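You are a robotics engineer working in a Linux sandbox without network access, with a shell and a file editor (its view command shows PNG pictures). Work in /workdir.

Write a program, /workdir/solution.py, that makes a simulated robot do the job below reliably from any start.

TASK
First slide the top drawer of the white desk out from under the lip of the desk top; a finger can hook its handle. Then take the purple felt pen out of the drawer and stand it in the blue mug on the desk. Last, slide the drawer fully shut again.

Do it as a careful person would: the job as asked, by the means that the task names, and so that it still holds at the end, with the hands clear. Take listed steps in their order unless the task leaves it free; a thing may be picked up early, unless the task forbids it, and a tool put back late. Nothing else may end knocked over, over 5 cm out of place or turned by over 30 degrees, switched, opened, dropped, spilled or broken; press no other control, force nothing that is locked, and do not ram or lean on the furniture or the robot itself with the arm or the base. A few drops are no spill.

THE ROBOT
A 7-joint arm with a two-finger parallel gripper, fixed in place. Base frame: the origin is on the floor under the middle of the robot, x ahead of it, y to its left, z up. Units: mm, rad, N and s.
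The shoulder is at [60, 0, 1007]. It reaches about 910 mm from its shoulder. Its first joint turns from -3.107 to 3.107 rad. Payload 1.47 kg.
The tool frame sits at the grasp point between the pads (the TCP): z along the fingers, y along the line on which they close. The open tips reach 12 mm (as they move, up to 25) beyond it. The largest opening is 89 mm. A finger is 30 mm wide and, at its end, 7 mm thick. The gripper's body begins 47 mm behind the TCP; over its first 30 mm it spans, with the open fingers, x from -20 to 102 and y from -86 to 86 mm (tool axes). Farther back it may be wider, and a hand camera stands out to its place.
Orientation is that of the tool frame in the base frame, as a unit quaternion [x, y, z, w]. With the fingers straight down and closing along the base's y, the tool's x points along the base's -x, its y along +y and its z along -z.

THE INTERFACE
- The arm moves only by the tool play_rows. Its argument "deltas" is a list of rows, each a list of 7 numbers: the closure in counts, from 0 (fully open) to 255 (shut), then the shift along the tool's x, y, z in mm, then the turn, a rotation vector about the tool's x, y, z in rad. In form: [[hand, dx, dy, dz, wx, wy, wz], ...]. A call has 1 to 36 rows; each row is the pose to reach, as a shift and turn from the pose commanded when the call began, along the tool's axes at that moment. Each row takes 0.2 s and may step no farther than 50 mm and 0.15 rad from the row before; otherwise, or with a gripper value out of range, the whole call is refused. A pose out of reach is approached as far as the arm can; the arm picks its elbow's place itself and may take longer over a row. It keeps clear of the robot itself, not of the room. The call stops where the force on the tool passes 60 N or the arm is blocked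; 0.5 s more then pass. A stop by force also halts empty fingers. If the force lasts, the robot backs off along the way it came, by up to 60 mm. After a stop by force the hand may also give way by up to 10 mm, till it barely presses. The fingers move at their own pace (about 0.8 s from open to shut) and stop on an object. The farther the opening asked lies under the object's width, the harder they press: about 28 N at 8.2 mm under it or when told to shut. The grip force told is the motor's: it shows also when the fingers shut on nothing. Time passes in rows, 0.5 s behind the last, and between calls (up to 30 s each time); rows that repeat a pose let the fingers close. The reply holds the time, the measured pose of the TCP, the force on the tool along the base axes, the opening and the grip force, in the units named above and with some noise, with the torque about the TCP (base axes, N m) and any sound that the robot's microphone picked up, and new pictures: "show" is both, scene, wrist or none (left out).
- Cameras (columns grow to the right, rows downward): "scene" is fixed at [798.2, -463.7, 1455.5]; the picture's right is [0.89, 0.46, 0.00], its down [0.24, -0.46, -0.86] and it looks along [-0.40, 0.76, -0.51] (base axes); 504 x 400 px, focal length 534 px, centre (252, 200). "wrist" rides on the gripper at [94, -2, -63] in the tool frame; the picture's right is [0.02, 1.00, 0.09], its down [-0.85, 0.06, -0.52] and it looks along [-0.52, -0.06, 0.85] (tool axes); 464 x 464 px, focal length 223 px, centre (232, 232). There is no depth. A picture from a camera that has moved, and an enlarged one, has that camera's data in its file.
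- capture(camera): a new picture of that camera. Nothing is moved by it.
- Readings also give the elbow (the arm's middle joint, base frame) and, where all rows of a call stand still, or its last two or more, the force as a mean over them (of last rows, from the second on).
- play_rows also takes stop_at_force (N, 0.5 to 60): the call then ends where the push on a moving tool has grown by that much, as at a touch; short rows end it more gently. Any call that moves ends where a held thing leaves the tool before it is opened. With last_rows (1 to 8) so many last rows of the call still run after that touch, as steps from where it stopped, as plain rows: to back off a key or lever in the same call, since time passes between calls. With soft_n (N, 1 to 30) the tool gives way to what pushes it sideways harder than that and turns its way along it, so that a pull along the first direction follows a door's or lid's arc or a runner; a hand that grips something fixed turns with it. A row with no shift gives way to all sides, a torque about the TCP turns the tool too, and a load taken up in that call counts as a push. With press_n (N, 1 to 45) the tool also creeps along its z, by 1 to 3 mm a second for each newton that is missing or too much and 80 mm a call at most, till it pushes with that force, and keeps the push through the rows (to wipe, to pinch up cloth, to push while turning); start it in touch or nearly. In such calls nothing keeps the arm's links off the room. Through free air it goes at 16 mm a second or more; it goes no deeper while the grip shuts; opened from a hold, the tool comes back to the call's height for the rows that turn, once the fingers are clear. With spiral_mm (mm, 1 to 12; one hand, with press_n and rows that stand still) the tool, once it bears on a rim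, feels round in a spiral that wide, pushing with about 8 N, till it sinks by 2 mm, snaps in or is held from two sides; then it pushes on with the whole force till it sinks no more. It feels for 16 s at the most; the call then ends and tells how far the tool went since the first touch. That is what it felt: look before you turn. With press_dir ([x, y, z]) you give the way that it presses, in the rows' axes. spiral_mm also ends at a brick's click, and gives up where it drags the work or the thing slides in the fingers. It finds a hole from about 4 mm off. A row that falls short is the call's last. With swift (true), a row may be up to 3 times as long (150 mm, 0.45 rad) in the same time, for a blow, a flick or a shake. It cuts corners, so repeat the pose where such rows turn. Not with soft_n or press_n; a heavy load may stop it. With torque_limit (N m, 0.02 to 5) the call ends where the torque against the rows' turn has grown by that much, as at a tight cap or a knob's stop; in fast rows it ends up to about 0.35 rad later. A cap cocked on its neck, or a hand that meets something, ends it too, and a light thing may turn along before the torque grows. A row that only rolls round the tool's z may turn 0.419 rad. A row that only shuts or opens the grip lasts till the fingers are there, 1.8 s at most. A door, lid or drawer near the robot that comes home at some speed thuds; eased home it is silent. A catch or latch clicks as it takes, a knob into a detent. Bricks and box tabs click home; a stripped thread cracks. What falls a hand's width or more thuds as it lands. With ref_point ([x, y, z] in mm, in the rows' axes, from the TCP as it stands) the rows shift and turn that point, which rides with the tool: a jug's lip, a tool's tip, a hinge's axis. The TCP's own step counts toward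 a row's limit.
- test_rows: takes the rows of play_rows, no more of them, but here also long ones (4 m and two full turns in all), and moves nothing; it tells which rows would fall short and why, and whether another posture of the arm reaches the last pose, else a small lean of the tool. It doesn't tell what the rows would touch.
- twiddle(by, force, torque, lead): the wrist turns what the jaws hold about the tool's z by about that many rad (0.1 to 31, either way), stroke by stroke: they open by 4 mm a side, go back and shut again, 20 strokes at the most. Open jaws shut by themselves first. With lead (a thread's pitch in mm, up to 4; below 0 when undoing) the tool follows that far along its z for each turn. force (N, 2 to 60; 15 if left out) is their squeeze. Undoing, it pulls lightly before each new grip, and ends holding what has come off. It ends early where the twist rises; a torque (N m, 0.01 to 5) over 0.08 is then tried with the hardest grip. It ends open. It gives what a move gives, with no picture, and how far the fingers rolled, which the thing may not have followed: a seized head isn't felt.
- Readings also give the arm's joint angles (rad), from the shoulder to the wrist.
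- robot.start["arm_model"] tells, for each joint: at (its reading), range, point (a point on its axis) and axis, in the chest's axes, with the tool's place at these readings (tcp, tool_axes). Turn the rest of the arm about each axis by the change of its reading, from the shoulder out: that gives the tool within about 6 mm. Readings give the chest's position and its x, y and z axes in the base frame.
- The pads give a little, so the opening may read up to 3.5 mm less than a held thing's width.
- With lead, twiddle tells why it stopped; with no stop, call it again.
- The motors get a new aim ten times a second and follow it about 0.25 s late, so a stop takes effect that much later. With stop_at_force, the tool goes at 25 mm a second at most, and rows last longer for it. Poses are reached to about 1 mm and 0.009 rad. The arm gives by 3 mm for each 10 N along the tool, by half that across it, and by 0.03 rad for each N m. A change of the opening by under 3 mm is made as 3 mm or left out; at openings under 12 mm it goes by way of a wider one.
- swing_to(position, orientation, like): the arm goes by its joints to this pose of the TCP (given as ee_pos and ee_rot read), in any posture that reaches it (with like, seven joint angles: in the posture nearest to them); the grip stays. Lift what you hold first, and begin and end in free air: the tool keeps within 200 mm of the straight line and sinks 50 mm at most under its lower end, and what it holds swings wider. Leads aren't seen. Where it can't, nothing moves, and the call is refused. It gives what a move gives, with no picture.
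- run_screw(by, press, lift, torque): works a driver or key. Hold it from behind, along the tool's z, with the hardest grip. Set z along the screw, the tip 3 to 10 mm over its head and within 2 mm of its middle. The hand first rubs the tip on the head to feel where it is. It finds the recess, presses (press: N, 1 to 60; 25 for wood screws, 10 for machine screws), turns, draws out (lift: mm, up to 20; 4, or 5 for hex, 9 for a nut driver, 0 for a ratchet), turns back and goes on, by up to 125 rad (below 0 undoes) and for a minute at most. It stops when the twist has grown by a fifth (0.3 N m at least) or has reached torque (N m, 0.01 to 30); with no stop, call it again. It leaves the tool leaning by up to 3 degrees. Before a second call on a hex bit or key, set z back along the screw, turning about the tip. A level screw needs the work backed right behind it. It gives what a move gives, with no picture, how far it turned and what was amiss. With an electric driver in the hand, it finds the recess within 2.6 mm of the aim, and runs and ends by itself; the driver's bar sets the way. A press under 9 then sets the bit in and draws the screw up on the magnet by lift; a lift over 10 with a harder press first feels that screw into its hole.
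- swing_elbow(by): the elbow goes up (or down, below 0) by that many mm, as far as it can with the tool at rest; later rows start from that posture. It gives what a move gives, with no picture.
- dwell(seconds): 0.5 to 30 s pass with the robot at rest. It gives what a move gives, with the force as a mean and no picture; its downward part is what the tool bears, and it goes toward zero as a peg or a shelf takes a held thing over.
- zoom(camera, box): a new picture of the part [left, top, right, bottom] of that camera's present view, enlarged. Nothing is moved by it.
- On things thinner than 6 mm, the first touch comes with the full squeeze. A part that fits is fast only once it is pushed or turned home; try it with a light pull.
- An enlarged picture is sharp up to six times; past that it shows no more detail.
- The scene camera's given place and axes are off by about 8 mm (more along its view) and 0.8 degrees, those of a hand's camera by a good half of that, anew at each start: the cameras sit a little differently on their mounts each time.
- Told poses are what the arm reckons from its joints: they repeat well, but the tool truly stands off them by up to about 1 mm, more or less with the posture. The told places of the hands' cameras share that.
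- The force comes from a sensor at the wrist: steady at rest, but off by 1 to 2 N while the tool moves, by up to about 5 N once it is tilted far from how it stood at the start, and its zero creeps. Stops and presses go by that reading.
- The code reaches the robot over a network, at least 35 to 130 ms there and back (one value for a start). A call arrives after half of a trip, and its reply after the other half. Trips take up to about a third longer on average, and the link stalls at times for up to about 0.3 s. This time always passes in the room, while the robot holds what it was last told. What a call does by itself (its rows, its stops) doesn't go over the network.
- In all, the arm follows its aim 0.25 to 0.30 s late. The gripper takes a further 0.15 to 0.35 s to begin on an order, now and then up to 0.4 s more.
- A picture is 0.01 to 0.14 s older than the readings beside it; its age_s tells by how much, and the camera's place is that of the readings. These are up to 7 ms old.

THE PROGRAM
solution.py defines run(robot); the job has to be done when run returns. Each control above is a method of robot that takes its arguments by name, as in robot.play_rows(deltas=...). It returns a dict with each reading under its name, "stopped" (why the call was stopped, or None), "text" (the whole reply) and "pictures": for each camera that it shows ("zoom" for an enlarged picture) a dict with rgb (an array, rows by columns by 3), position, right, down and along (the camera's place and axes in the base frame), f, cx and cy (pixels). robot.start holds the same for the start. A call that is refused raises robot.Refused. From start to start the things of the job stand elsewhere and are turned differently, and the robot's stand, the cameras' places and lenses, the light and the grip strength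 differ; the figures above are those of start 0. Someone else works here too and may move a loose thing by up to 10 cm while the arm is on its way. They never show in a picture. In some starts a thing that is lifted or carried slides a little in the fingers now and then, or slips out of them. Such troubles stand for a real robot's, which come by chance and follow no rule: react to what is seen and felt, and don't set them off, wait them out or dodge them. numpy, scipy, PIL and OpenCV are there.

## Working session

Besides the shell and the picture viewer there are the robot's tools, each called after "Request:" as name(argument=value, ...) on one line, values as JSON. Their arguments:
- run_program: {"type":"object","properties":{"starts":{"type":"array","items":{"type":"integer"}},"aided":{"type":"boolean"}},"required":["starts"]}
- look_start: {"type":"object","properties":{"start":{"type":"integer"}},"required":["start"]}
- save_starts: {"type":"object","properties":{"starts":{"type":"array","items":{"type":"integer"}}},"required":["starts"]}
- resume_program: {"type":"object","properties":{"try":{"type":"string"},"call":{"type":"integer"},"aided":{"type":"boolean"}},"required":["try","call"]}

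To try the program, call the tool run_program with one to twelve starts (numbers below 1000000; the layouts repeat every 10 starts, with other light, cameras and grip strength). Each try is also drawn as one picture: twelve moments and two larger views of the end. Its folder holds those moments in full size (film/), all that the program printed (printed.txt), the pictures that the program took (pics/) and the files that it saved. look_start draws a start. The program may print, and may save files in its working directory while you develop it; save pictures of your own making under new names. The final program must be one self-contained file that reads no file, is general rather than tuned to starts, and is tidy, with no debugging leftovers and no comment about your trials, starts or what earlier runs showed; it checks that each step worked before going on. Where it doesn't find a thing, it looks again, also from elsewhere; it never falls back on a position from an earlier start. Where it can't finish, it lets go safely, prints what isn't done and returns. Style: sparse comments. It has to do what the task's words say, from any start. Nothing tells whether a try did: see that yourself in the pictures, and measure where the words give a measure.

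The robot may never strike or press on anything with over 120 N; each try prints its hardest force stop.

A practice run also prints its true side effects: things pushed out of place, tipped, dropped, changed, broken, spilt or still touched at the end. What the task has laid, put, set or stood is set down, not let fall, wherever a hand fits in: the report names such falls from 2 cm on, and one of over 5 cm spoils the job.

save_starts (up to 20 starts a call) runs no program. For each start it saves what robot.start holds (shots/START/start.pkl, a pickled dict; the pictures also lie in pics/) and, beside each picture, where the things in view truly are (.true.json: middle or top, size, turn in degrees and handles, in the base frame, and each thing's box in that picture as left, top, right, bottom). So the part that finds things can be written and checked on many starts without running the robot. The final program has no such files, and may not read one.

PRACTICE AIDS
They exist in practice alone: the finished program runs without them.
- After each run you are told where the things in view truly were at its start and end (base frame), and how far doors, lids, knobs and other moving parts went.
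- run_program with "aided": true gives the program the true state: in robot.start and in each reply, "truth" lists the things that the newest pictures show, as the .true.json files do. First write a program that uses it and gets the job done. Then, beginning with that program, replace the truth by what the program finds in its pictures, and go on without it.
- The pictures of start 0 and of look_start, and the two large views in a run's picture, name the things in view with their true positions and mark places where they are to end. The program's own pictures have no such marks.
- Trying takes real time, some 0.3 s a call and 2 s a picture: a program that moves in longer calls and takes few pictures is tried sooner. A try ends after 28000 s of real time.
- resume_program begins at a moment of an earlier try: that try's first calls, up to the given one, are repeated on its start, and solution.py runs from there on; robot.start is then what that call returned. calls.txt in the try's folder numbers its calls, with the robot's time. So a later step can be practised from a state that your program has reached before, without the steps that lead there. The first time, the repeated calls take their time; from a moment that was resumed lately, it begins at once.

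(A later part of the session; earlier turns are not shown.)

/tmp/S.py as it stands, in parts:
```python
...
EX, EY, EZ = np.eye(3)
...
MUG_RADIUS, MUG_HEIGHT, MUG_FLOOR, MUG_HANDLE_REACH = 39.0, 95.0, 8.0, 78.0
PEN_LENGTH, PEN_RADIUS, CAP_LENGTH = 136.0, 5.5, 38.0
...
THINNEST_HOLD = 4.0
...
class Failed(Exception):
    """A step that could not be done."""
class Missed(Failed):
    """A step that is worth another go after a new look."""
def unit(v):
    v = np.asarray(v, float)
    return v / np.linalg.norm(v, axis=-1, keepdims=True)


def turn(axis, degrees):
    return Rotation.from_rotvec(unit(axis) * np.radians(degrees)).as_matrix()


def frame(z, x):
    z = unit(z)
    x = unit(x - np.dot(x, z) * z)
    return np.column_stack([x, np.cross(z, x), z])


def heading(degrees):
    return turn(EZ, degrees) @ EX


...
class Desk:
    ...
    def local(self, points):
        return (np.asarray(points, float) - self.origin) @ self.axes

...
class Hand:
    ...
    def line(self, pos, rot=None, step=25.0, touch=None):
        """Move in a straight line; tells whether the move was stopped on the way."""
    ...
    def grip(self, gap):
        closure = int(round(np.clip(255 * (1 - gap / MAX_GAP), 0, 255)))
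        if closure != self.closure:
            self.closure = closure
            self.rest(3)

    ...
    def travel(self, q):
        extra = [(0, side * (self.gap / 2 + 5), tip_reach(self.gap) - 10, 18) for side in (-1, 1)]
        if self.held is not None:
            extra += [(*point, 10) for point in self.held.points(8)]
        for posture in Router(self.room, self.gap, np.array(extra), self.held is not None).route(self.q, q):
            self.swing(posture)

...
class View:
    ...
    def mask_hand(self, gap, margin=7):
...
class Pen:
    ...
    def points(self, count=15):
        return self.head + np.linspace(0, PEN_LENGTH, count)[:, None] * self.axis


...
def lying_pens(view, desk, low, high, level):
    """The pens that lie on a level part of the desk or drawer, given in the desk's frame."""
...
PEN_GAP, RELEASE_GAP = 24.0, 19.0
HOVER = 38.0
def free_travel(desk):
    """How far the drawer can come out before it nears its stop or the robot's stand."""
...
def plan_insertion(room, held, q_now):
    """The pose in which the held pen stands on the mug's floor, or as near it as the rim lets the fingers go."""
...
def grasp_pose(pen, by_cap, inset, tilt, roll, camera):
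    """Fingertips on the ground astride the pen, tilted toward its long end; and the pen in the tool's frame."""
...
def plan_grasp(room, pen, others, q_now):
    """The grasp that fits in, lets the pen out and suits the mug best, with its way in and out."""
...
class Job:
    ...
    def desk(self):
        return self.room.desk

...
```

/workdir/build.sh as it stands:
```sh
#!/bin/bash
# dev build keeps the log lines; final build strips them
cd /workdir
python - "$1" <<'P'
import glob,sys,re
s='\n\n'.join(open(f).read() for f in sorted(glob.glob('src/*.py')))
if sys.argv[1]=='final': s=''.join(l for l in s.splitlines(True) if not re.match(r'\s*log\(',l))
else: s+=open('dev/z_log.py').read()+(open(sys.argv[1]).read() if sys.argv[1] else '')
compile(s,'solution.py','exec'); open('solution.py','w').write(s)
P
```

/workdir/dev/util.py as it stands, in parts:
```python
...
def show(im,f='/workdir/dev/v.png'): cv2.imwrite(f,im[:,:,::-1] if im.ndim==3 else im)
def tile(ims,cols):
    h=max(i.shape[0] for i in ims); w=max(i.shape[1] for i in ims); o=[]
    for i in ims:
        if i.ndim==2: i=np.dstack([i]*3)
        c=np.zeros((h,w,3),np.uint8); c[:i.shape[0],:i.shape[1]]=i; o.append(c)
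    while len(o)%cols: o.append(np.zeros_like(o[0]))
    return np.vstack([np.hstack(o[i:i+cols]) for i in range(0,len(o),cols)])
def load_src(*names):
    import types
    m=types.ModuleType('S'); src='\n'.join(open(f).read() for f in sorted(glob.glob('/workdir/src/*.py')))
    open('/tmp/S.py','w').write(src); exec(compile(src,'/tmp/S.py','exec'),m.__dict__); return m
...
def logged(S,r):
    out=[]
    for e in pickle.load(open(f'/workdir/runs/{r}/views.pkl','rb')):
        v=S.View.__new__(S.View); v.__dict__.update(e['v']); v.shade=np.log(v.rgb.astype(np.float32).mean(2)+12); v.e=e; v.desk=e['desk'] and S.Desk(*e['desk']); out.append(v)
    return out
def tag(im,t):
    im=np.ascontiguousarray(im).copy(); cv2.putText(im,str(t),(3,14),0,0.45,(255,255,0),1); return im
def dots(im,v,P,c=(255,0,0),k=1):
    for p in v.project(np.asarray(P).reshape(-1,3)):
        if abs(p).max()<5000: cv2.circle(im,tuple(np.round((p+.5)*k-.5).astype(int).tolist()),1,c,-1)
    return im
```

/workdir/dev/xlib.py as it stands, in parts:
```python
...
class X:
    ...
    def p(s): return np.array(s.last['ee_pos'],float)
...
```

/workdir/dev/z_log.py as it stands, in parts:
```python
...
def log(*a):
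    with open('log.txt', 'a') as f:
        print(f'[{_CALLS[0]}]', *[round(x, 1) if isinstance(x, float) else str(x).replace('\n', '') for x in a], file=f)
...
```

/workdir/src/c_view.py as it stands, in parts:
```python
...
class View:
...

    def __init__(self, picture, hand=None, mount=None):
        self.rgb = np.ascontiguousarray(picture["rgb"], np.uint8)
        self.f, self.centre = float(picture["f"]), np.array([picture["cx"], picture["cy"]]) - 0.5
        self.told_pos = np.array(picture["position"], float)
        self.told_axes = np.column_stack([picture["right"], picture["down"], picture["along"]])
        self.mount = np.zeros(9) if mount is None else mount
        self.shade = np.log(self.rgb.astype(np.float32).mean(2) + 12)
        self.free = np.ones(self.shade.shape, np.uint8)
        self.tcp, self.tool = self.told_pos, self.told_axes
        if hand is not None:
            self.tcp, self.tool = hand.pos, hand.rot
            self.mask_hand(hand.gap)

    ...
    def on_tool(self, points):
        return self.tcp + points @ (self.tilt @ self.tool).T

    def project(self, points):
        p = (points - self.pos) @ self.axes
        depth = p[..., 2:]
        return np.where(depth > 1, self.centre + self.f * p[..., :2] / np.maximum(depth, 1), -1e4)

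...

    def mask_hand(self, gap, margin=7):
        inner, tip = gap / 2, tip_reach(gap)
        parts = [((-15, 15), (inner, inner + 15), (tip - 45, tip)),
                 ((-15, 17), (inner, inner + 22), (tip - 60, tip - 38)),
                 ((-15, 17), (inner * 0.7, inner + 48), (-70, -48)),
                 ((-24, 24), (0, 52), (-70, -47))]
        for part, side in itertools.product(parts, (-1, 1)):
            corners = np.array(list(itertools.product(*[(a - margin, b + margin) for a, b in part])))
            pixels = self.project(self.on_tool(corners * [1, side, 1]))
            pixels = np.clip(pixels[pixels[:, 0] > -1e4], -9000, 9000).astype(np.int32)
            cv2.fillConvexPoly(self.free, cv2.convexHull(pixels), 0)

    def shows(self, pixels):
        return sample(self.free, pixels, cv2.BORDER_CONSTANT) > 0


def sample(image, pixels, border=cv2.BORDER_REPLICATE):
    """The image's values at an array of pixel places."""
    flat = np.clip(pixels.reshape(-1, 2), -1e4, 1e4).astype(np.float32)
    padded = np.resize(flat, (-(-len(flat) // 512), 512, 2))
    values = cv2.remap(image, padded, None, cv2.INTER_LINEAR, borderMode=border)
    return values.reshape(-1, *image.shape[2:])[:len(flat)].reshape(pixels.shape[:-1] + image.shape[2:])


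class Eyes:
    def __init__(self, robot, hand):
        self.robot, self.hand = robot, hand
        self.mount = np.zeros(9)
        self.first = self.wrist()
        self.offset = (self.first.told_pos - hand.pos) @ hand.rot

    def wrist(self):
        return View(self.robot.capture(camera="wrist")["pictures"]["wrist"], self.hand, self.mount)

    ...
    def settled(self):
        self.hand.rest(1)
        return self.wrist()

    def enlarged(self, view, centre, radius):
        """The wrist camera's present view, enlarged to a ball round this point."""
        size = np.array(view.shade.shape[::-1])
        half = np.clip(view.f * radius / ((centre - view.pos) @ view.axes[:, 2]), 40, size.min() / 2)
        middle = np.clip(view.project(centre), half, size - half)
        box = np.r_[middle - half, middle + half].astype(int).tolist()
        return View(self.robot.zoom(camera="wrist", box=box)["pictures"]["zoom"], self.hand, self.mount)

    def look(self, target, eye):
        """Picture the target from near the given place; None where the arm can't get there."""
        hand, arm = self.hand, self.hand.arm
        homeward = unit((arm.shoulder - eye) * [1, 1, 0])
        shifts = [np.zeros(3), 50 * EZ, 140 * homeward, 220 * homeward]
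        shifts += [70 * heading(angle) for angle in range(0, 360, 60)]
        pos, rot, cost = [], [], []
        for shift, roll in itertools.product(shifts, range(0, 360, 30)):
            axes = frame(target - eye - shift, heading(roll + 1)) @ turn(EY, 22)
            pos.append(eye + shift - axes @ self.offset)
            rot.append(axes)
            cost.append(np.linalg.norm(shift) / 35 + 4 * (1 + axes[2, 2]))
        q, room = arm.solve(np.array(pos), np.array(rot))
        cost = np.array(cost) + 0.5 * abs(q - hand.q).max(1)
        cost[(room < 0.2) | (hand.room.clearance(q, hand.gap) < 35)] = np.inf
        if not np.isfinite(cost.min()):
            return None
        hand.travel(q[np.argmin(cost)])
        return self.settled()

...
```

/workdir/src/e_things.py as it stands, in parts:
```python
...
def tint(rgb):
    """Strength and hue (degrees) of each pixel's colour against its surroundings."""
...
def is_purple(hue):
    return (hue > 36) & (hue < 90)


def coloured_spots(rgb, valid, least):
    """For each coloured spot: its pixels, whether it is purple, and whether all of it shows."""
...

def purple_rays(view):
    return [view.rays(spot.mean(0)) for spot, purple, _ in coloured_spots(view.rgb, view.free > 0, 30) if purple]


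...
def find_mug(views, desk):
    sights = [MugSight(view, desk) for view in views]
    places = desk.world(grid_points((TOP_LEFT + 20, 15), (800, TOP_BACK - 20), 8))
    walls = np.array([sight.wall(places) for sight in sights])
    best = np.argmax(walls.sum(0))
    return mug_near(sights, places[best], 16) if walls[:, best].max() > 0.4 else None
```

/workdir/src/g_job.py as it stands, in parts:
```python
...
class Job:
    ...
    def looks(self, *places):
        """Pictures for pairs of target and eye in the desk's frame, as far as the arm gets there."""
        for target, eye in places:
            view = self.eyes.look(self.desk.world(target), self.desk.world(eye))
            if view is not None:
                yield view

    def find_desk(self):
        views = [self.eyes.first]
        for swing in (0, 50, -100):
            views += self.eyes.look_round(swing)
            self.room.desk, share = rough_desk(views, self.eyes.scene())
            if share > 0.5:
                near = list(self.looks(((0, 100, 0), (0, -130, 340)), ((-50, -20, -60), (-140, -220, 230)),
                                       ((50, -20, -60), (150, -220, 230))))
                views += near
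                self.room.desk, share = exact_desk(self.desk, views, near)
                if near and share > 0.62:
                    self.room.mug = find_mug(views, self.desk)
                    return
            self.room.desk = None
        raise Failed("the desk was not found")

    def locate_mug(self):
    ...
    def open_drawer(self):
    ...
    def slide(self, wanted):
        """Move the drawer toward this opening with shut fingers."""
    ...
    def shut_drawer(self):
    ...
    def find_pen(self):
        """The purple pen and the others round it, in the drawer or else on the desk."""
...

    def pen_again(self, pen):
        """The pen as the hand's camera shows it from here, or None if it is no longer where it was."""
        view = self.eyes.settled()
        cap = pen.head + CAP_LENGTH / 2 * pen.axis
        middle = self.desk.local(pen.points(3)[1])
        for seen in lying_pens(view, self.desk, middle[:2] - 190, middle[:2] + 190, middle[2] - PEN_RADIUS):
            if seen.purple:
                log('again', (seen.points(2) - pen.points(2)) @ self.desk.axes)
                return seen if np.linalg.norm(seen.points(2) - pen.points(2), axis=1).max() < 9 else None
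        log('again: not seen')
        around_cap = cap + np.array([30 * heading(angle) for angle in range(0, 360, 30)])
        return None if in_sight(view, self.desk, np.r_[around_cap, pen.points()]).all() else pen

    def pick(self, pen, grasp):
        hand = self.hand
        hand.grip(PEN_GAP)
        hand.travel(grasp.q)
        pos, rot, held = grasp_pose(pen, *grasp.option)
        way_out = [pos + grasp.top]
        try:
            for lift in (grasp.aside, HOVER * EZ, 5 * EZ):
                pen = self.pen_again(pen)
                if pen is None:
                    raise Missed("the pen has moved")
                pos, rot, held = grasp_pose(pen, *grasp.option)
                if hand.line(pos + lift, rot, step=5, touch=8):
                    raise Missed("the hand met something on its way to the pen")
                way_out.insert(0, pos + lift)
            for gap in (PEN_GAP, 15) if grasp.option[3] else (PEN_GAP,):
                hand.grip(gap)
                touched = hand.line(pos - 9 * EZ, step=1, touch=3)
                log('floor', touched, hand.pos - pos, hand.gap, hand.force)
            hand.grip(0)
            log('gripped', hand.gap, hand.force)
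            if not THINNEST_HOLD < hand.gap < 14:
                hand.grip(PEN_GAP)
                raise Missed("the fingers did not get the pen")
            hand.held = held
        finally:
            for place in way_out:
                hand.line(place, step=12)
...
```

View /workdir/dev/v.png

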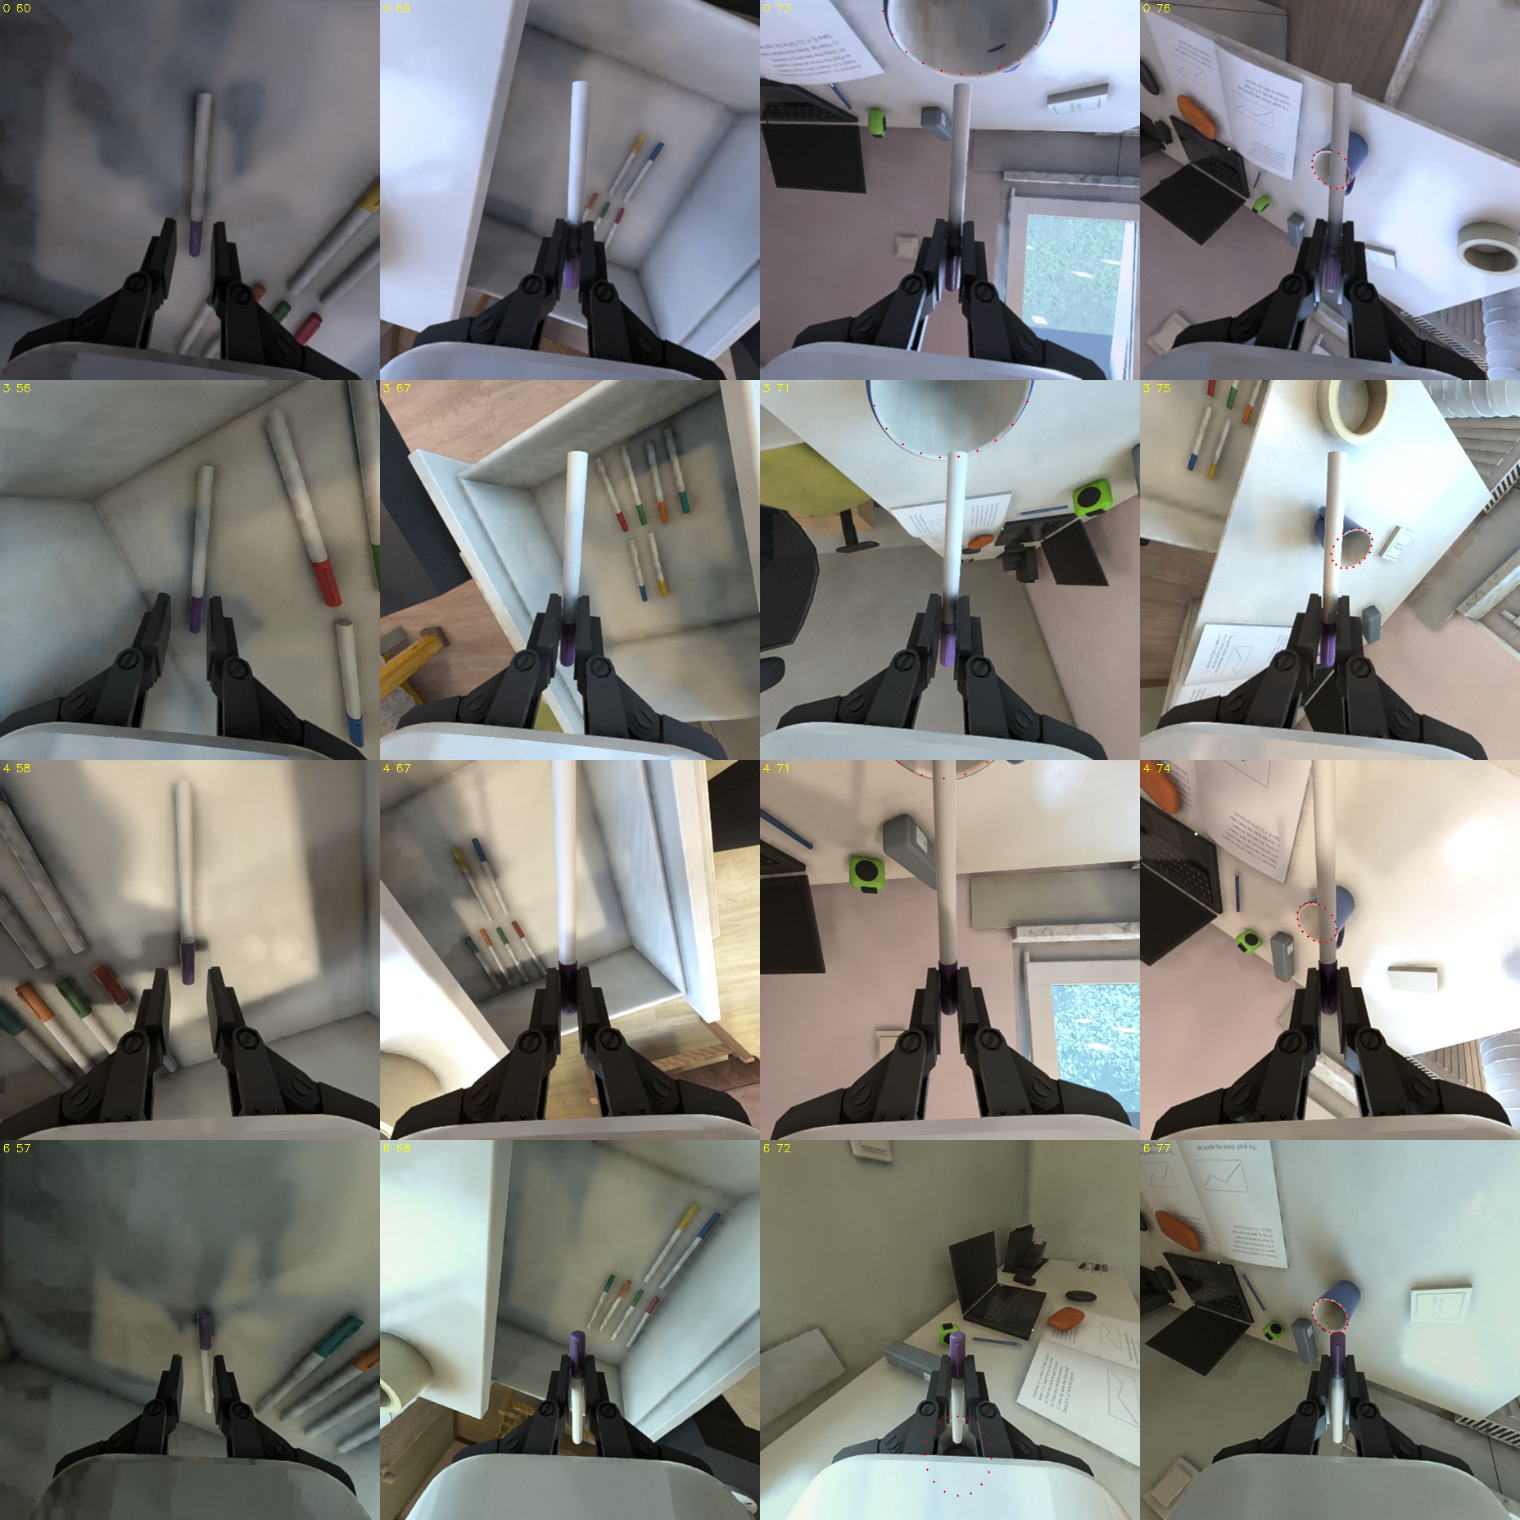

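```bash
cd /workdir && cat > dev/t_mask.py <<'E'
from util import *
S=load_src()
ims=[]
for r in ('012_start0','012_start3','012_start4','012_start6'):
    V=logged(S,r)
    P=[v for v in V if 'pen_again' in v.e['by']]
    ref=[p for p in S.lying_pens(P[0],P[0].desk,(-200,16-P[0].desk.opening),(200,460-P[0].desk.opening),S.BOX_FLOOR) if p.purple][0]
    for v in P:
        v.free[:]=1; v.mask_hand(v.e['gap'],1.5)
        im=v.rgb.copy(); e=cv2.morphologyEx(v.free,cv2.MORPH_GRADIENT,np.ones((2,2)))>0; im[e]=(0,255,0)
        m=v.desk.local(ref.points(3)[1])
        seen=[p for p in S.lying_pens(v,v.desk,m[:2]-190,m[:2]+190,S.BOX_FLOOR) if p.purple]
        print(r,v.e['call'],[np.round((p.points(2)-ref.points(2))@v.desk.axes,1)[:,:2].tolist() for p in seen])
        ims.append(dots(tag(im,v.e['call']),v,ref.points(8)))
show(tile(ims,3)[::1,::1])
E
python dev/t_mask.py
```

```text
012_start0 53 [[[0.2, 0.0], [0.1, 0.5]]]
012_start0 57 []
012_start0 60 [[[-2.5, -0.7], [-2.2, -1.7]]]
012_start3 49 [[[0.2, -0.1], [0.1, -0.4]]]
012_start3 53 []
012_start3 56 []
012_start4 51 [[[-0.1, -0.1], [0.2, 0.6]]]
012_start4 55 []
012_start4 58 [[[-1.9, 0.0], [-1.8, 0.2]]]
012_start6 50 [[[-0.1, 0.0], [0.0, -0.2]]]
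012_start6 54 [[[-0.8, -0.7], [-2.4, 3.1]]]
012_start6 57 []
```

View /workdir/dev/v.png

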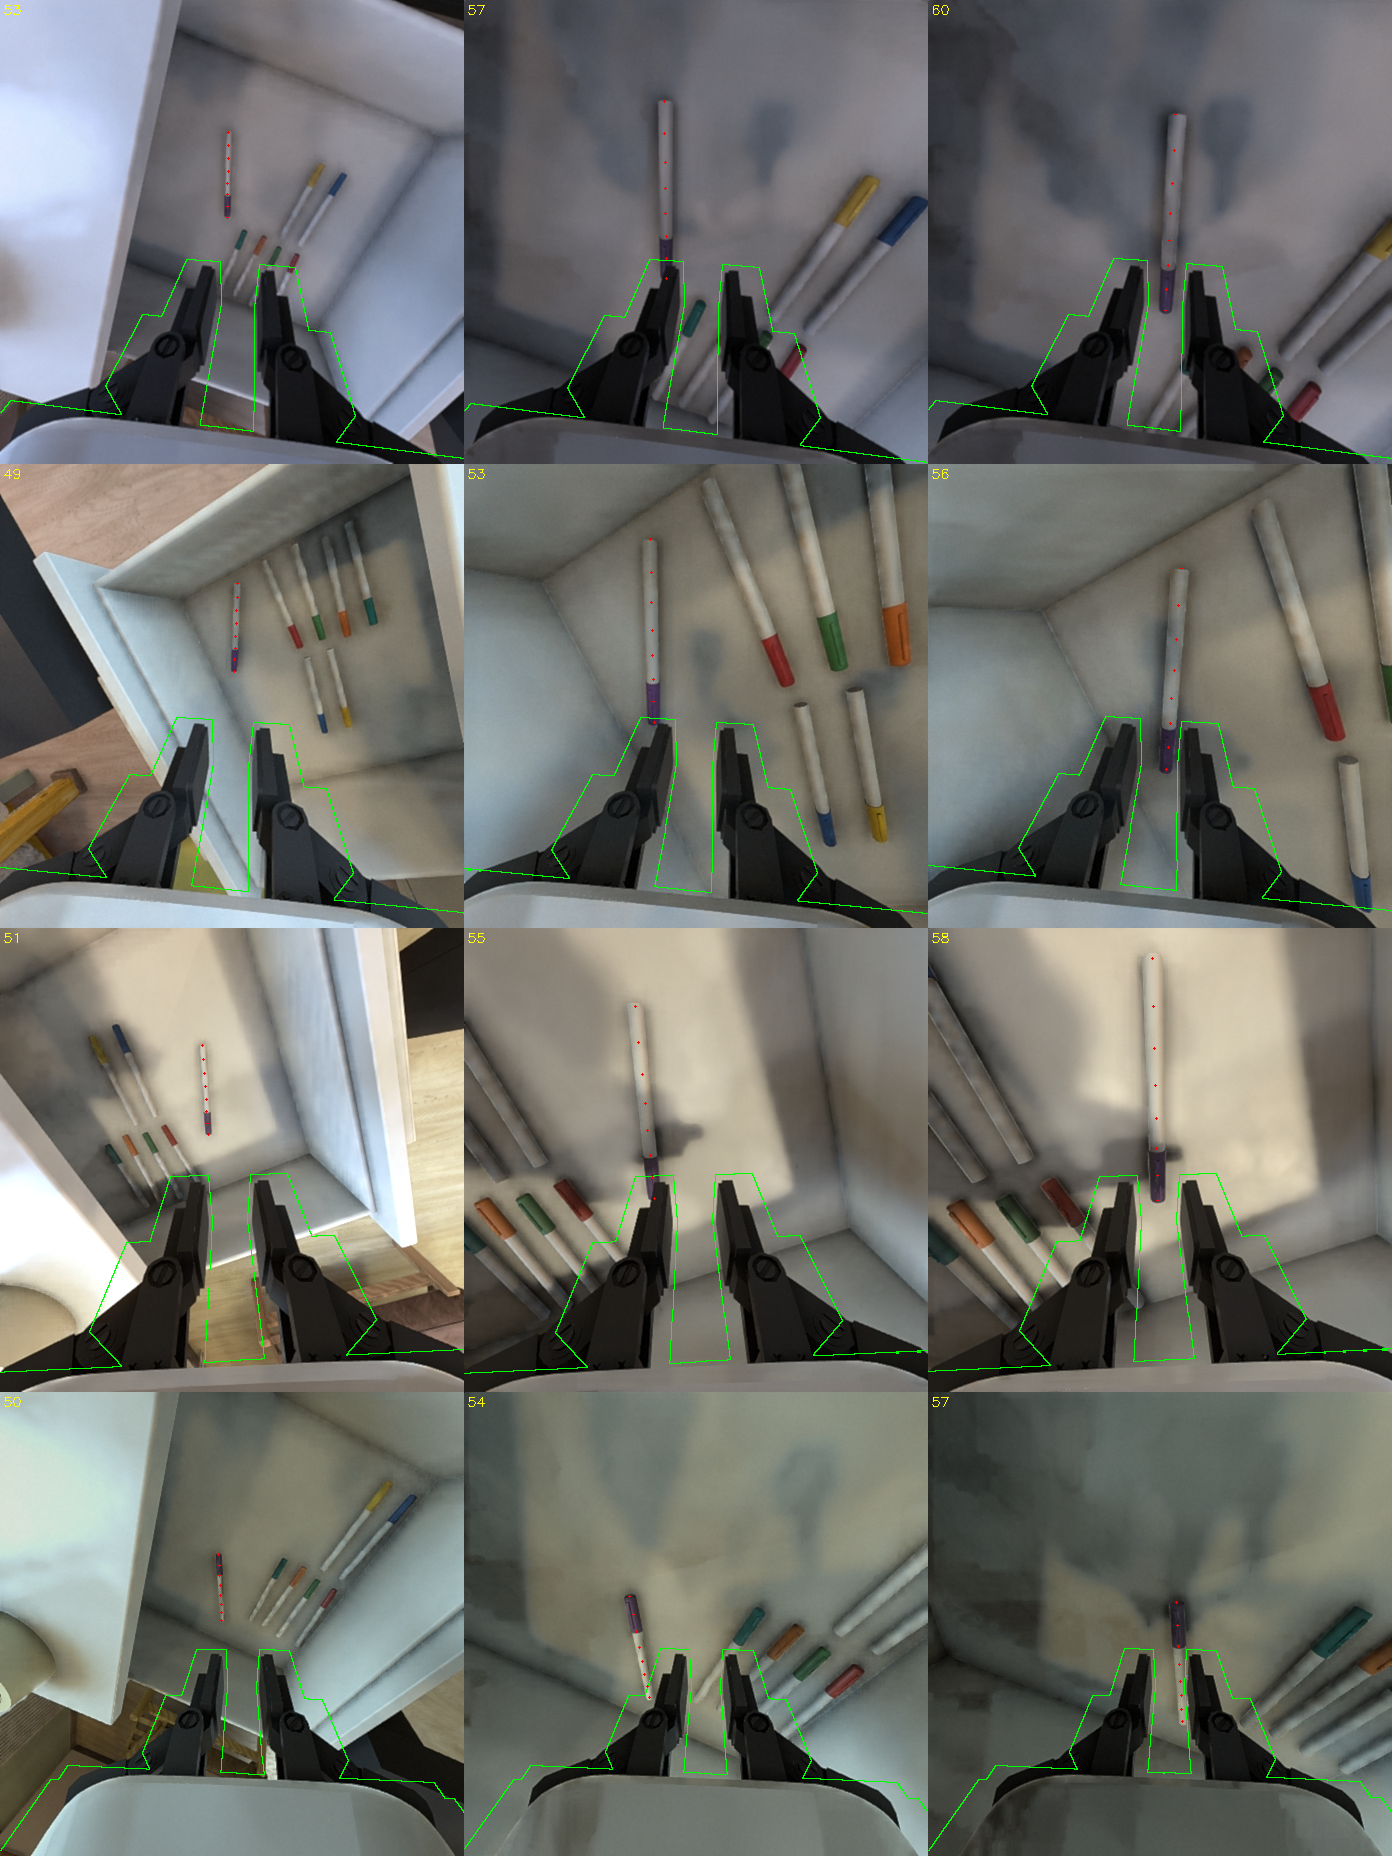

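```bash
cd /workdir && python - <<'E'
import re
def sub(f,a,b,n=1):
    s=open(f).read(); assert s.count(a)>=1,(f,a); open(f,'w').write(s.replace(a,b) if n==0 else s.replace(a,b,n))
f='src/c_view.py'
sub(f,"def __init__(self, picture, hand=None, mount=None):","def __init__(self, picture, hand=None, mount=None, margin=7):")
sub(f,"self.mask_hand(hand.gap)","self.mask_hand(hand.gap, hand.held, margin)")
sub(f,"def mask_hand(self, gap, margin=7):","def mask_hand(self, gap, held, margin):")
sub(f,'''        for part, side in itertools.product(parts, (-1, 1)):
            corners = np.array(list(itertools.product(*[(a - margin, b + margin) for a, b in part])))
            pixels = self.project(self.on_tool(corners * [1, side, 1]))
''','''        solids = [np.array(list(itertools.product(*[(a - margin, b + margin) for a, b in part]))) * [1, side, 1]
                  for part in parts for side in (-1, 1)]
        if held is not None:
            solids.append(np.array([end + (PEN_RADIUS + 2) * way for end in held.points(2)
                                    for way in (EX + EY, EX - EY, EY - EX, -EX - EY)]))
        for corners in solids:
            pixels = self.project(self.on_tool(corners))
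''')
sub(f,'''        self.mount = np.zeros(9)
        self.first''','''        self.mount, self.margin = np.zeros(9), 7
        self.first''')
sub(f,'["pictures"]["wrist"], self.hand, self.mount)','["pictures"]["wrist"], self.hand, self.mount, self.margin)')
s=open(f).read()
a=s.index("    def enlarged"); b=s.index("    def look(self")
s=s[:a]+s[b:]
open(f,'w').write(s)
sub(f,'''        for shift, roll in itertools.product(shifts, range(0, 360, 30)):
            axes = frame(target - eye - shift, heading(roll + 1)) @ turn(EY, 22)
''','''        past_the_pen = (0,) if hand.held is None else (-20, 20)
        for shift, roll, aside in itertools.product(shifts, range(0, 360, 30), past_the_pen):
            axes = frame(target - eye - shift, heading(roll + 1)) @ turn(EX, aside) @ turn(EY, 22)
''')

f='src/e_things.py'
sub(f,'''def purple_rays(view):
    return [view.rays(spot.mean(0)) for spot, purple, _ in coloured_spots(view.rgb, view.free > 0, 30) if purple]
''','''def cap_missing(view, pen):
    """Whether the picture has the cap's place in view and shows nothing purple there."""
    pixels = view.project(pen.head + np.linspace(6, CAP_LENGTH - 6, 9)[:, None] * pen.axis)
    strength, hue = (sample(image, pixels)[view.shows(pixels)] for image in tint(view.rgb))
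    log('cap', strength * 10, hue)
    return len(hue) > 3 and ((strength > 0.06) & is_purple(hue)).mean() < 0.4


def purple_places(one, two):
    """Where the rays to purple spots in two pictures meet."""
    rays = [[view.rays(spot.mean(0)) for spot, purple, _ in coloured_spots(view.rgb, view.free > 0, 25) if purple]
            for view in (one, two)]
    for a, b in itertools.product(*rays):
        far = np.linalg.lstsq(np.c_[a, -b], two.pos - one.pos, rcond=None)[0]
        ends = one.pos + far[0] * a, two.pos + far[1] * b
        if np.linalg.norm(ends[0] - ends[1]) < 12:
            yield (ends[0] + ends[1]) / 2
''')

f='src/g_job.py'
s=open(f).read()
s=s.replace('''                    self.room.mug = find_mug(views, self.desk)
''','''                    self.room.mug, self.eyes.margin = find_mug(views, self.desk), 1.5
''')
a=s.index("    def pen_again"); 
s=s[:a]+'''    def pen_again(self, pen):
        """The pen as the hand's camera shows it from here."""
        view, middle = self.eyes.settled(), self.desk.local(pen.points(3)[1])
        for seen in lying_pens(view, self.desk, middle[:2] - 190, middle[:2] + 190, middle[2] - PEN_RADIUS):
            if seen.purple:
                log('again', (seen.points(2) - pen.points(2)) @ self.desk.axes)
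                if np.linalg.norm(seen.points(2) - pen.points(2), axis=1).max() > 9:
                    raise Missed("the pen has moved")
                return seen
        return pen

    def pick(self, pen, grasp):
        hand = self.hand
        hand.grip(PEN_GAP)
        hand.travel(grasp.q)
        pen = self.pen_again(pen)
        pos, rot, held = grasp_pose(pen, *grasp.option)
        way_out = [pos + grasp.top]
        try:
            for lift in (grasp.aside, HOVER * EZ, 5 * EZ):
                if hand.line(pos + lift, rot, step=5, touch=8):
                    raise Missed("the hand met something on its way to the pen")
                way_out.insert(0, pos + lift)
                if lift[2] == HOVER and cap_missing(self.eyes.settled(), pen):
                    raise Missed("the pen has moved")
            for gap in (PEN_GAP, 15) if grasp.option[3] else (PEN_GAP,):
                hand.grip(gap)
                touched = hand.line(pos - 9 * EZ, step=1, touch=3)
                log('floor', touched, hand.pos - pos, hand.gap, hand.force)
            hand.grip(0)
            log('gripped', hand.gap, hand.force)
            if not THINNEST_HOLD < hand.gap < 14:
                hand.grip(PEN_GAP)
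                raise Missed("the fingers did not get the pen")
            hand.held = held
        finally:
            for place in way_out:
                hand.line(place, step=12)

    def lower_into_mug(self, insertion):
        """Lower the held pen till it bears on the mug's floor; tells whether it got there."""
        hand = self.hand
        hand.travel(insertion.q)
        log('hover', self.eyes.settled() and 0)
        stopped = hand.line(insertion.pos + 8 * EZ, step=5, touch=3)
        log('down', stopped, hand.pos - insertion.pos, hand.force)
        stopped = stopped or hand.line(insertion.pos - 2 * EZ, step=1, touch=2)
        log('down', stopped, hand.pos - insertion.pos, hand.force, hand.gap)
        log('low', self.eyes.settled() and 0)
        return hand.pos[2] - insertion.pos[2] < 25

    def stand_in_mug(self):
        hand = self.hand
        for _ in range(4):
            self.locate_mug()
            insertion = plan_insertion(self.room, hand.held, hand.q)
            log('insertion', self.room.mug, insertion)
            if insertion is None:
                raise Failed("the mug is out of reach")
            if self.lower_into_mug(insertion):
                hand.held = None
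                hand.grip(RELEASE_GAP)
                hand.shift(-40 * hand.aim_rot[:, 2] + 12 * EZ, step=6)
                hand.shift(70 * EZ)
                return
            hand.line(insertion.above, step=10)
        raise Failed("the pen did not go into the mug")

    def pen_stands_in_mug(self):
        mug, home = self.desk.local([self.room.mug, self.room.arm.shoulder])
        homeward = unit((home - mug) * [1, 1, 0])
        views = []
        for view in self.looks(*[(mug + 80 * EZ, mug + out * turn(EZ, angle) @ homeward + 340 * EZ)
                                 for out, angle in ((130, -40), (130, 40), (45, 90), (45, -90))]):
            for place in (place - self.room.mug for other in views for place in purple_places(other, view)):
                log('purple at', place)
                if np.linalg.norm(place[:2]) < MUG_RADIUS + 0.5 * max(place[2] - 75, 0) and 0 < place[2] < PEN_LENGTH + 20:
                    return True
            views.append(view)
        return False

    def move_pen(self):
        if self.room.mug is None:
            self.locate_mug()
        for _ in range(6):
            pen, others = self.find_pen()
            grasp = pen and plan_grasp(self.room, pen, others, self.hand.q)
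            log('pen', pen and self.desk.local(pen.points(2)), grasp)
            if grasp is None:
                if self.desk.opening < free_travel(self.desk) - 10 and self.slide(free_travel(self.desk)):
                    continue
                raise Failed("the purple pen was not found" if pen is None else "the hand does not fit round the pen")
            try:
                self.pick(pen, grasp)
                self.stand_in_mug()
                if self.pen_stands_in_mug():
                    return
            except Missed as miss:
                print(f"Once more: {miss}.")
        raise Failed("the pen could not be brought to the mug")


def run(robot):
    job = Job(robot)
    job.find_desk()
    log('desk', job.desk.origin, job.desk.yaw, job.desk.opening, job.room.mug)
    job.open_drawer()
    job.move_pen()
    job.shut_drawer()
'''
open(f,'w').write(s)
E
sed -i "s/    m=types.ModuleType('S'); src=/    m=types.ModuleType('S'); m.log=lambda *a: None; src=/" dev/util.py
cat > /tmp/t.py <<'E'
import sys; sys.path.insert(0,'/workdir/dev')
from util import *
S=load_src(); S.log=print
np.set_printoptions(precision=1,suppress=True,linewidth=200)
for r in ('012_start0','012_start3','012_start4','012_start6'):
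    V=logged(S,r)
    P=[v for v in V if 'pen_again' in v.e['by']]
    ref=[p for p in S.lying_pens(P[0],P[0].desk,(-200,16-P[0].desk.opening),(200,460-P[0].desk.opening),S.BOX_FLOOR) if p.purple][0]
    v=P[-1]; v.free[:]=1; v.mask_hand(v.e['gap'],None,1.5); print(S.cap_missing(v,ref))
E
python /tmp/t.py; ./build.sh
```

```text
cap [3.1 3.2 3.2 3.1 3.  3.  2.8 2.8 2.4] [68.8 68.6 70.5 71.6 71.7 70.1 68.7 65.4 62.5]
False
cap [4.  4.1 4.  4.  3.8 3.6 3.8 4.  3.4] [62.2 61.8 61.1 58.6 58.6 59.  58.2 59.5 62.3]
False
cap [3.1 2.9 2.6 2.5 2.7 2.9 3.1 2.9 2.6] [66.4 69.6 73.7 74.  73.  70.9 71.6 69.4 68.2]
False
cap [2.2 2.4 2.4 2.6 2.8 2.9 2.9 2.7 2.8] [64.  65.1 67.8 65.3 65.3 68.3 70.4 71.7 69.8]
False
```

Request:
run_program(starts=[0,1,2,3,4,5,6,7,8,9])

```text
start 0: the program ran to its end; ended at 180 s after 106 calls; force stops 0; side effects: none; picture: runs/013_start0/film.png
truly, at the start (base frame, mm): top desk drawer middle [620.0, 552.0, 586.0], slid to 0.0 (shut 0.0, open 374.0); mug middle [722.0, 362.0, 804.0], turned 78.0 degrees
truly, at the end (base frame, mm): top desk drawer middle [620.0, 552.0, 586.0], slid to -0.0 (shut 0.0, open 374.0); felt pen middle [724.0, 353.0, 823.0], turned 48.0 degrees; mug middle [723.0, 362.0, 804.0], turned 78.0 degrees; packing tape roll middle [519.0, 595.0, 779.0], turned -172.0 degrees
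truly, parts that move: top desk drawer slides from 0 (shut) to 374 (open) mm: 0 at the start, 0 to 347.8 on the way, -0 at the end; middle desk drawer slides from 0 (shut) to 374 (open) mm: 0 at the start, 0 to 0 on the way, 0 at the end

start 1: the program ran to its end; ended at 187 s after 110 calls; force stops 0; side effects: none; picture: runs/013_start1/film.png
truly, at the start (base frame, mm): top desk drawer middle [612.0, 515.0, 596.0], slid to 45.9 (shut 0.0, open 374.0); felt pen middle [747.0, 600.0, 536.0], turned -107.0 degrees; mug middle [671.0, 422.0, 814.0], turned 51.0 degrees
truly, at the end (base frame, mm): top desk drawer middle [641.0, 551.0, 596.0], slid to -0.0 (shut 0.0, open 374.0); felt pen middle [665.0, 416.0, 833.0], turned 71.0 degrees; mug middle [671.0, 422.0, 814.0], turned 51.0 degrees; packing tape roll middle [530.0, 592.0, 789.0], turned -127.0 degrees; playing card pack middle [708.0, 581.0, 775.0], turned -109.0 degrees
truly, parts that move: top desk drawer slides from 0 (shut) to 374 (open) mm: 45.9 at the start, -0 to 364.3 on the way, -0 at the end; left chair armrest slides from -30 (shut) to 30 (open) mm: -0.1 at the start, -0.1 to -0.1 on the way, -0.1 at the end; middle desk drawer slides from 0 (shut) to 374 (open) mm: 0 at the start, 0 to 0 on the way, 0 at the end

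start 2: the program ran to its end; ended at 175 s after 107 calls; force stops 0; side effects: none; picture: runs/013_start2/film.png
truly, at the start (base frame, mm): top desk drawer middle [695.0, 257.0, 586.0], slid to 0.0 (shut 0.0, open 374.0); mug middle [667.0, 122.0, 804.0], turned -87.0 degrees; packing tape roll middle [574.0, 292.0, 780.0], turned 89.0 degrees
truly, at the end (base frame, mm): top desk drawer middle [695.0, 257.0, 586.0], slid to -0.0 (shut 0.0, open 374.0); felt pen middle [672.0, 148.0, 823.0], turned 33.0 degrees; mug middle [667.0, 122.0, 804.0], turned -87.0 degrees; packing tape roll middle [574.0, 292.0, 780.0], turned 89.0 degrees
truly, parts that move: top desk drawer slides from 0 (shut) to 374 (open) mm: 0 at the start, 0 to 316 on the way, -0 at the end; middle desk drawer slides from 0 (shut) to 374 (open) mm: 0 at the start, 0 to 0 on the way, 0 at the end; left chair armrest slides from -30 (shut) to 30 (open) mm: -0.1 at the start, -0.1 to -0.1 on the way, -0.1 at the end

start 3: the program ran to its end; ended at 163 s after 104 calls; force stops 0; side effects: none; picture: runs/013_start3/film.png
truly, at the start (base frame, mm): top desk drawer middle [249.0, 613.0, 581.0], slid to 70.4 (shut 0.0, open 374.0); felt pen middle [134.0, 523.0, 520.0], turned -25.0 degrees; mug middle [284.0, 663.0, 798.0], turned -117.0 degrees; packing tape roll middle [115.0, 598.0, 774.0], turned -69.0 degrees
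truly, at the end (base frame, mm): top desk drawer middle [248.0, 683.0, 581.0], slid to -0.0 (shut 0.0, open 374.0); felt pen middle [301.0, 681.0, 817.0], turned 25.0 degrees; mug middle [284.0, 663.0, 798.0], turned -117.0 degrees; packing tape roll middle [115.0, 598.0, 774.0], turned -69.0 degrees
truly, parts that move: top desk drawer slides from 0 (shut) to 374 (open) mm: 70.4 at the start, -0 to 250.8 on the way, -0 at the end

start 4: the program ran to its end; ended at 164 s after 102 calls; force stops 0; side effects: none; picture: runs/013_start4/film.png
truly, at the start (base frame, mm): top desk drawer middle [707.0, 66.0, 594.0], slid to 30.2 (shut 0.0, open 374.0); felt pen middle [678.0, 91.0, 534.0], turned 76.0 degrees; mug middle [844.0, -130.0, 812.0], turned 52.0 degrees
truly, at the end (base frame, mm): 
truly, parts that move: top desk drawer slides from 0 (shut) to 374 (open) mm: 30.2 at the start, 30.2 to 249.6 on the way, 226.4 at the end; left chair armrest slides from -30 (shut) to 30 (open) mm: -0.1 at the start, -0.1 to -0.1 on the way, -0.1 at the end

start 5: the program ran to its end; ended at 162 s after 112 calls; force stops 0; side effects: none; picture: runs/013_start5/film.png
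truly, at the start (base frame, mm): top desk drawer middle [507.0, 236.0, 583.0], slid to 36.4 (shut 0.0, open 374.0); mug middle [779.0, 403.0, 801.0], turned -23.0 degrees; packing tape roll middle [452.0, 165.0, 776.0], turned -78.0 degrees; playing card pack middle [570.0, 374.0, 763.0], turned -106.0 degrees
truly, at the end (base frame, mm): top desk drawer middle [481.0, -91.0, 583.0], slid to 364.1 (shut 0.0, open 374.0); felt pen middle [772.0, 410.0, 820.0], turned -166.0 degrees; mug middle [779.0, 403.0, 801.0], turned -23.0 degrees; playing card pack middle [570.0, 374.0, 763.0], turned -106.0 degrees; portable speaker middle [843.0, 576.0, 778.0], turned -86.0 degrees; tape measure middle [956.0, 512.0, 786.0], turned -104.0 degrees; packing tape roll middle [452.0, 165.0, 776.0], turned -78.0 degrees; ballpoint pen middle [1022.0, 430.0, 758.0], turned -82.0 degrees
truly, parts that move: top desk drawer slides from 0 (shut) to 374 (open) mm: 36.4 at the start, 36.4 to 364.1 on the way, 364.1 at the end; middle desk drawer slides from 0 (shut) to 374 (open) mm: 0 at the start, 0 to 0 on the way, 0 at the end; desk light switch turns from -5 (shut) to 5 (open) degrees: 5 at the start, 5 to 5 on the way, 5 at the end
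Traceback (most recent call last):
  File "solution.py", line 1412, in run
    _run(Spy())
    ~~~~^^^^^^^
  File "solution.py", line 1377, in run
    job.move_pen()
    ~~~~~~~~~~~~^^
  File "solution.py", line 1361, in move_pen
    raise Failed("the purple pen was not found" if pen is None else "the hand does not fit round the pen")
<run_path>.Failed: the hand does not fit round the pen

start 6: the program ran to its end; ended at 173 s after 107 calls; force stops 0; side effects: none; picture: runs/013_start6/film.png
truly, at the start (base frame, mm): top desk drawer middle [601.0, -231.0, 580.0], slid to 50.8 (shut 0.0, open 374.0); felt pen middle [654.0, -154.0, 520.0], turned -67.0 degrees; mug middle [802.0, -432.0, 798.0], turned -22.0 degrees
truly, at the end (base frame, mm): 
truly, parts that move: top desk drawer slides from 0 (shut) to 374 (open) mm: 50.8 at the start, 50.8 to 281.7 on the way, 260.9 at the end

start 7: the program ran to its end; ended at 173 s after 109 calls; force stops 0; side effects: none; picture: runs/013_start7/film.png
truly, at the start (base frame, mm): top desk drawer middle [465.0, 476.0, 599.0], slid to 0.0 (shut 0.0, open 374.0); mug middle [661.0, 571.0, 816.0], turned -28.0 degrees; packing tape roll middle [441.0, 397.0, 792.0], turned -90.0 degrees
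truly, at the end (base frame, mm): top desk drawer middle [465.0, 476.0, 599.0], slid to -0.0 (shut 0.0, open 374.0); felt pen middle [651.0, 600.0, 841.0], turned -105.0 degrees; mug middle [661.0, 571.0, 816.0], turned -28.0 degrees; packing tape roll middle [441.0, 397.0, 792.0], turned -90.0 degrees
truly, parts that move: top desk drawer slides from 0 (shut) to 374 (open) mm: 0 at the start, 0 to 365.3 on the way, -0 at the end; middle desk drawer slides from 0 (shut) to 374 (open) mm: 0 at the start, 0 to 0 on the way, 0 at the end

start 8: the program ran to its end; ended at 170 s after 105 calls; force stops 0; side effects: none; picture: runs/013_start8/film.png
truly, at the start (base frame, mm): top desk drawer middle [534.0, -105.0, 586.0], slid to 0.0 (shut 0.0, open 374.0); mug middle [821.0, -161.0, 804.0], turned 38.0 degrees; packing tape roll middle [469.0, -57.0, 780.0], turned -152.0 degrees
truly, at the end (base frame, mm): top desk drawer middle [534.0, -105.0, 586.0], slid to -0.0 (shut 0.0, open 374.0); felt pen middle [808.0, -181.0, 823.0], turned -65.0 degrees; mug middle [821.0, -161.0, 804.0], turned 38.0 degrees; packing tape roll middle [469.0, -57.0, 780.0], turned -152.0 degrees; playing card pack middle [602.0, -4.0, 766.0], turned -109.0 degrees
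truly, parts that move: top desk drawer slides from 0 (shut) to 374 (open) mm: 0 at the start, 0 to 363.1 on the way, -0 at the end; middle desk drawer slides from 0 (shut) to 374 (open) mm: 0 at the start, 0 to 0 on the way, 0 at the end

start 9: the program ran to its end; ended at 184 s after 107 calls; force stops 0; side effects: none; picture: runs/013_start9/film.png
truly, at the start (base frame, mm): top desk drawer middle [695.0, -278.0, 591.0], slid to 0.0 (shut 0.0, open 374.0); mug middle [584.0, -407.0, 808.0], turned -36.0 degrees
truly, at the end (base frame, mm): top desk drawer middle [695.0, -278.0, 591.0], slid to -0.0 (shut 0.0, open 374.0); felt pen middle [579.0, -397.0, 827.0], turned 171.0 degrees; mug middle [584.0, -407.0, 808.0], turned -36.0 degrees; packing tape roll middle [590.0, -214.0, 785.0], turned -155.0 degrees
truly, parts that move: top desk drawer slides from 0 (shut) to 374 (open) mm: 0 at the start, 0 to 332.5 on the way, -0 at the end; middle desk drawer slides from 0 (shut) to 374 (open) mm: 0 at the start, 0 to 0 on the way, 0 at the end; left chair armrest slides from -30 (shut) to 30 (open) mm: -0.1 at the start, -0.1 to -0.1 on the way, -0.1 at the end
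```

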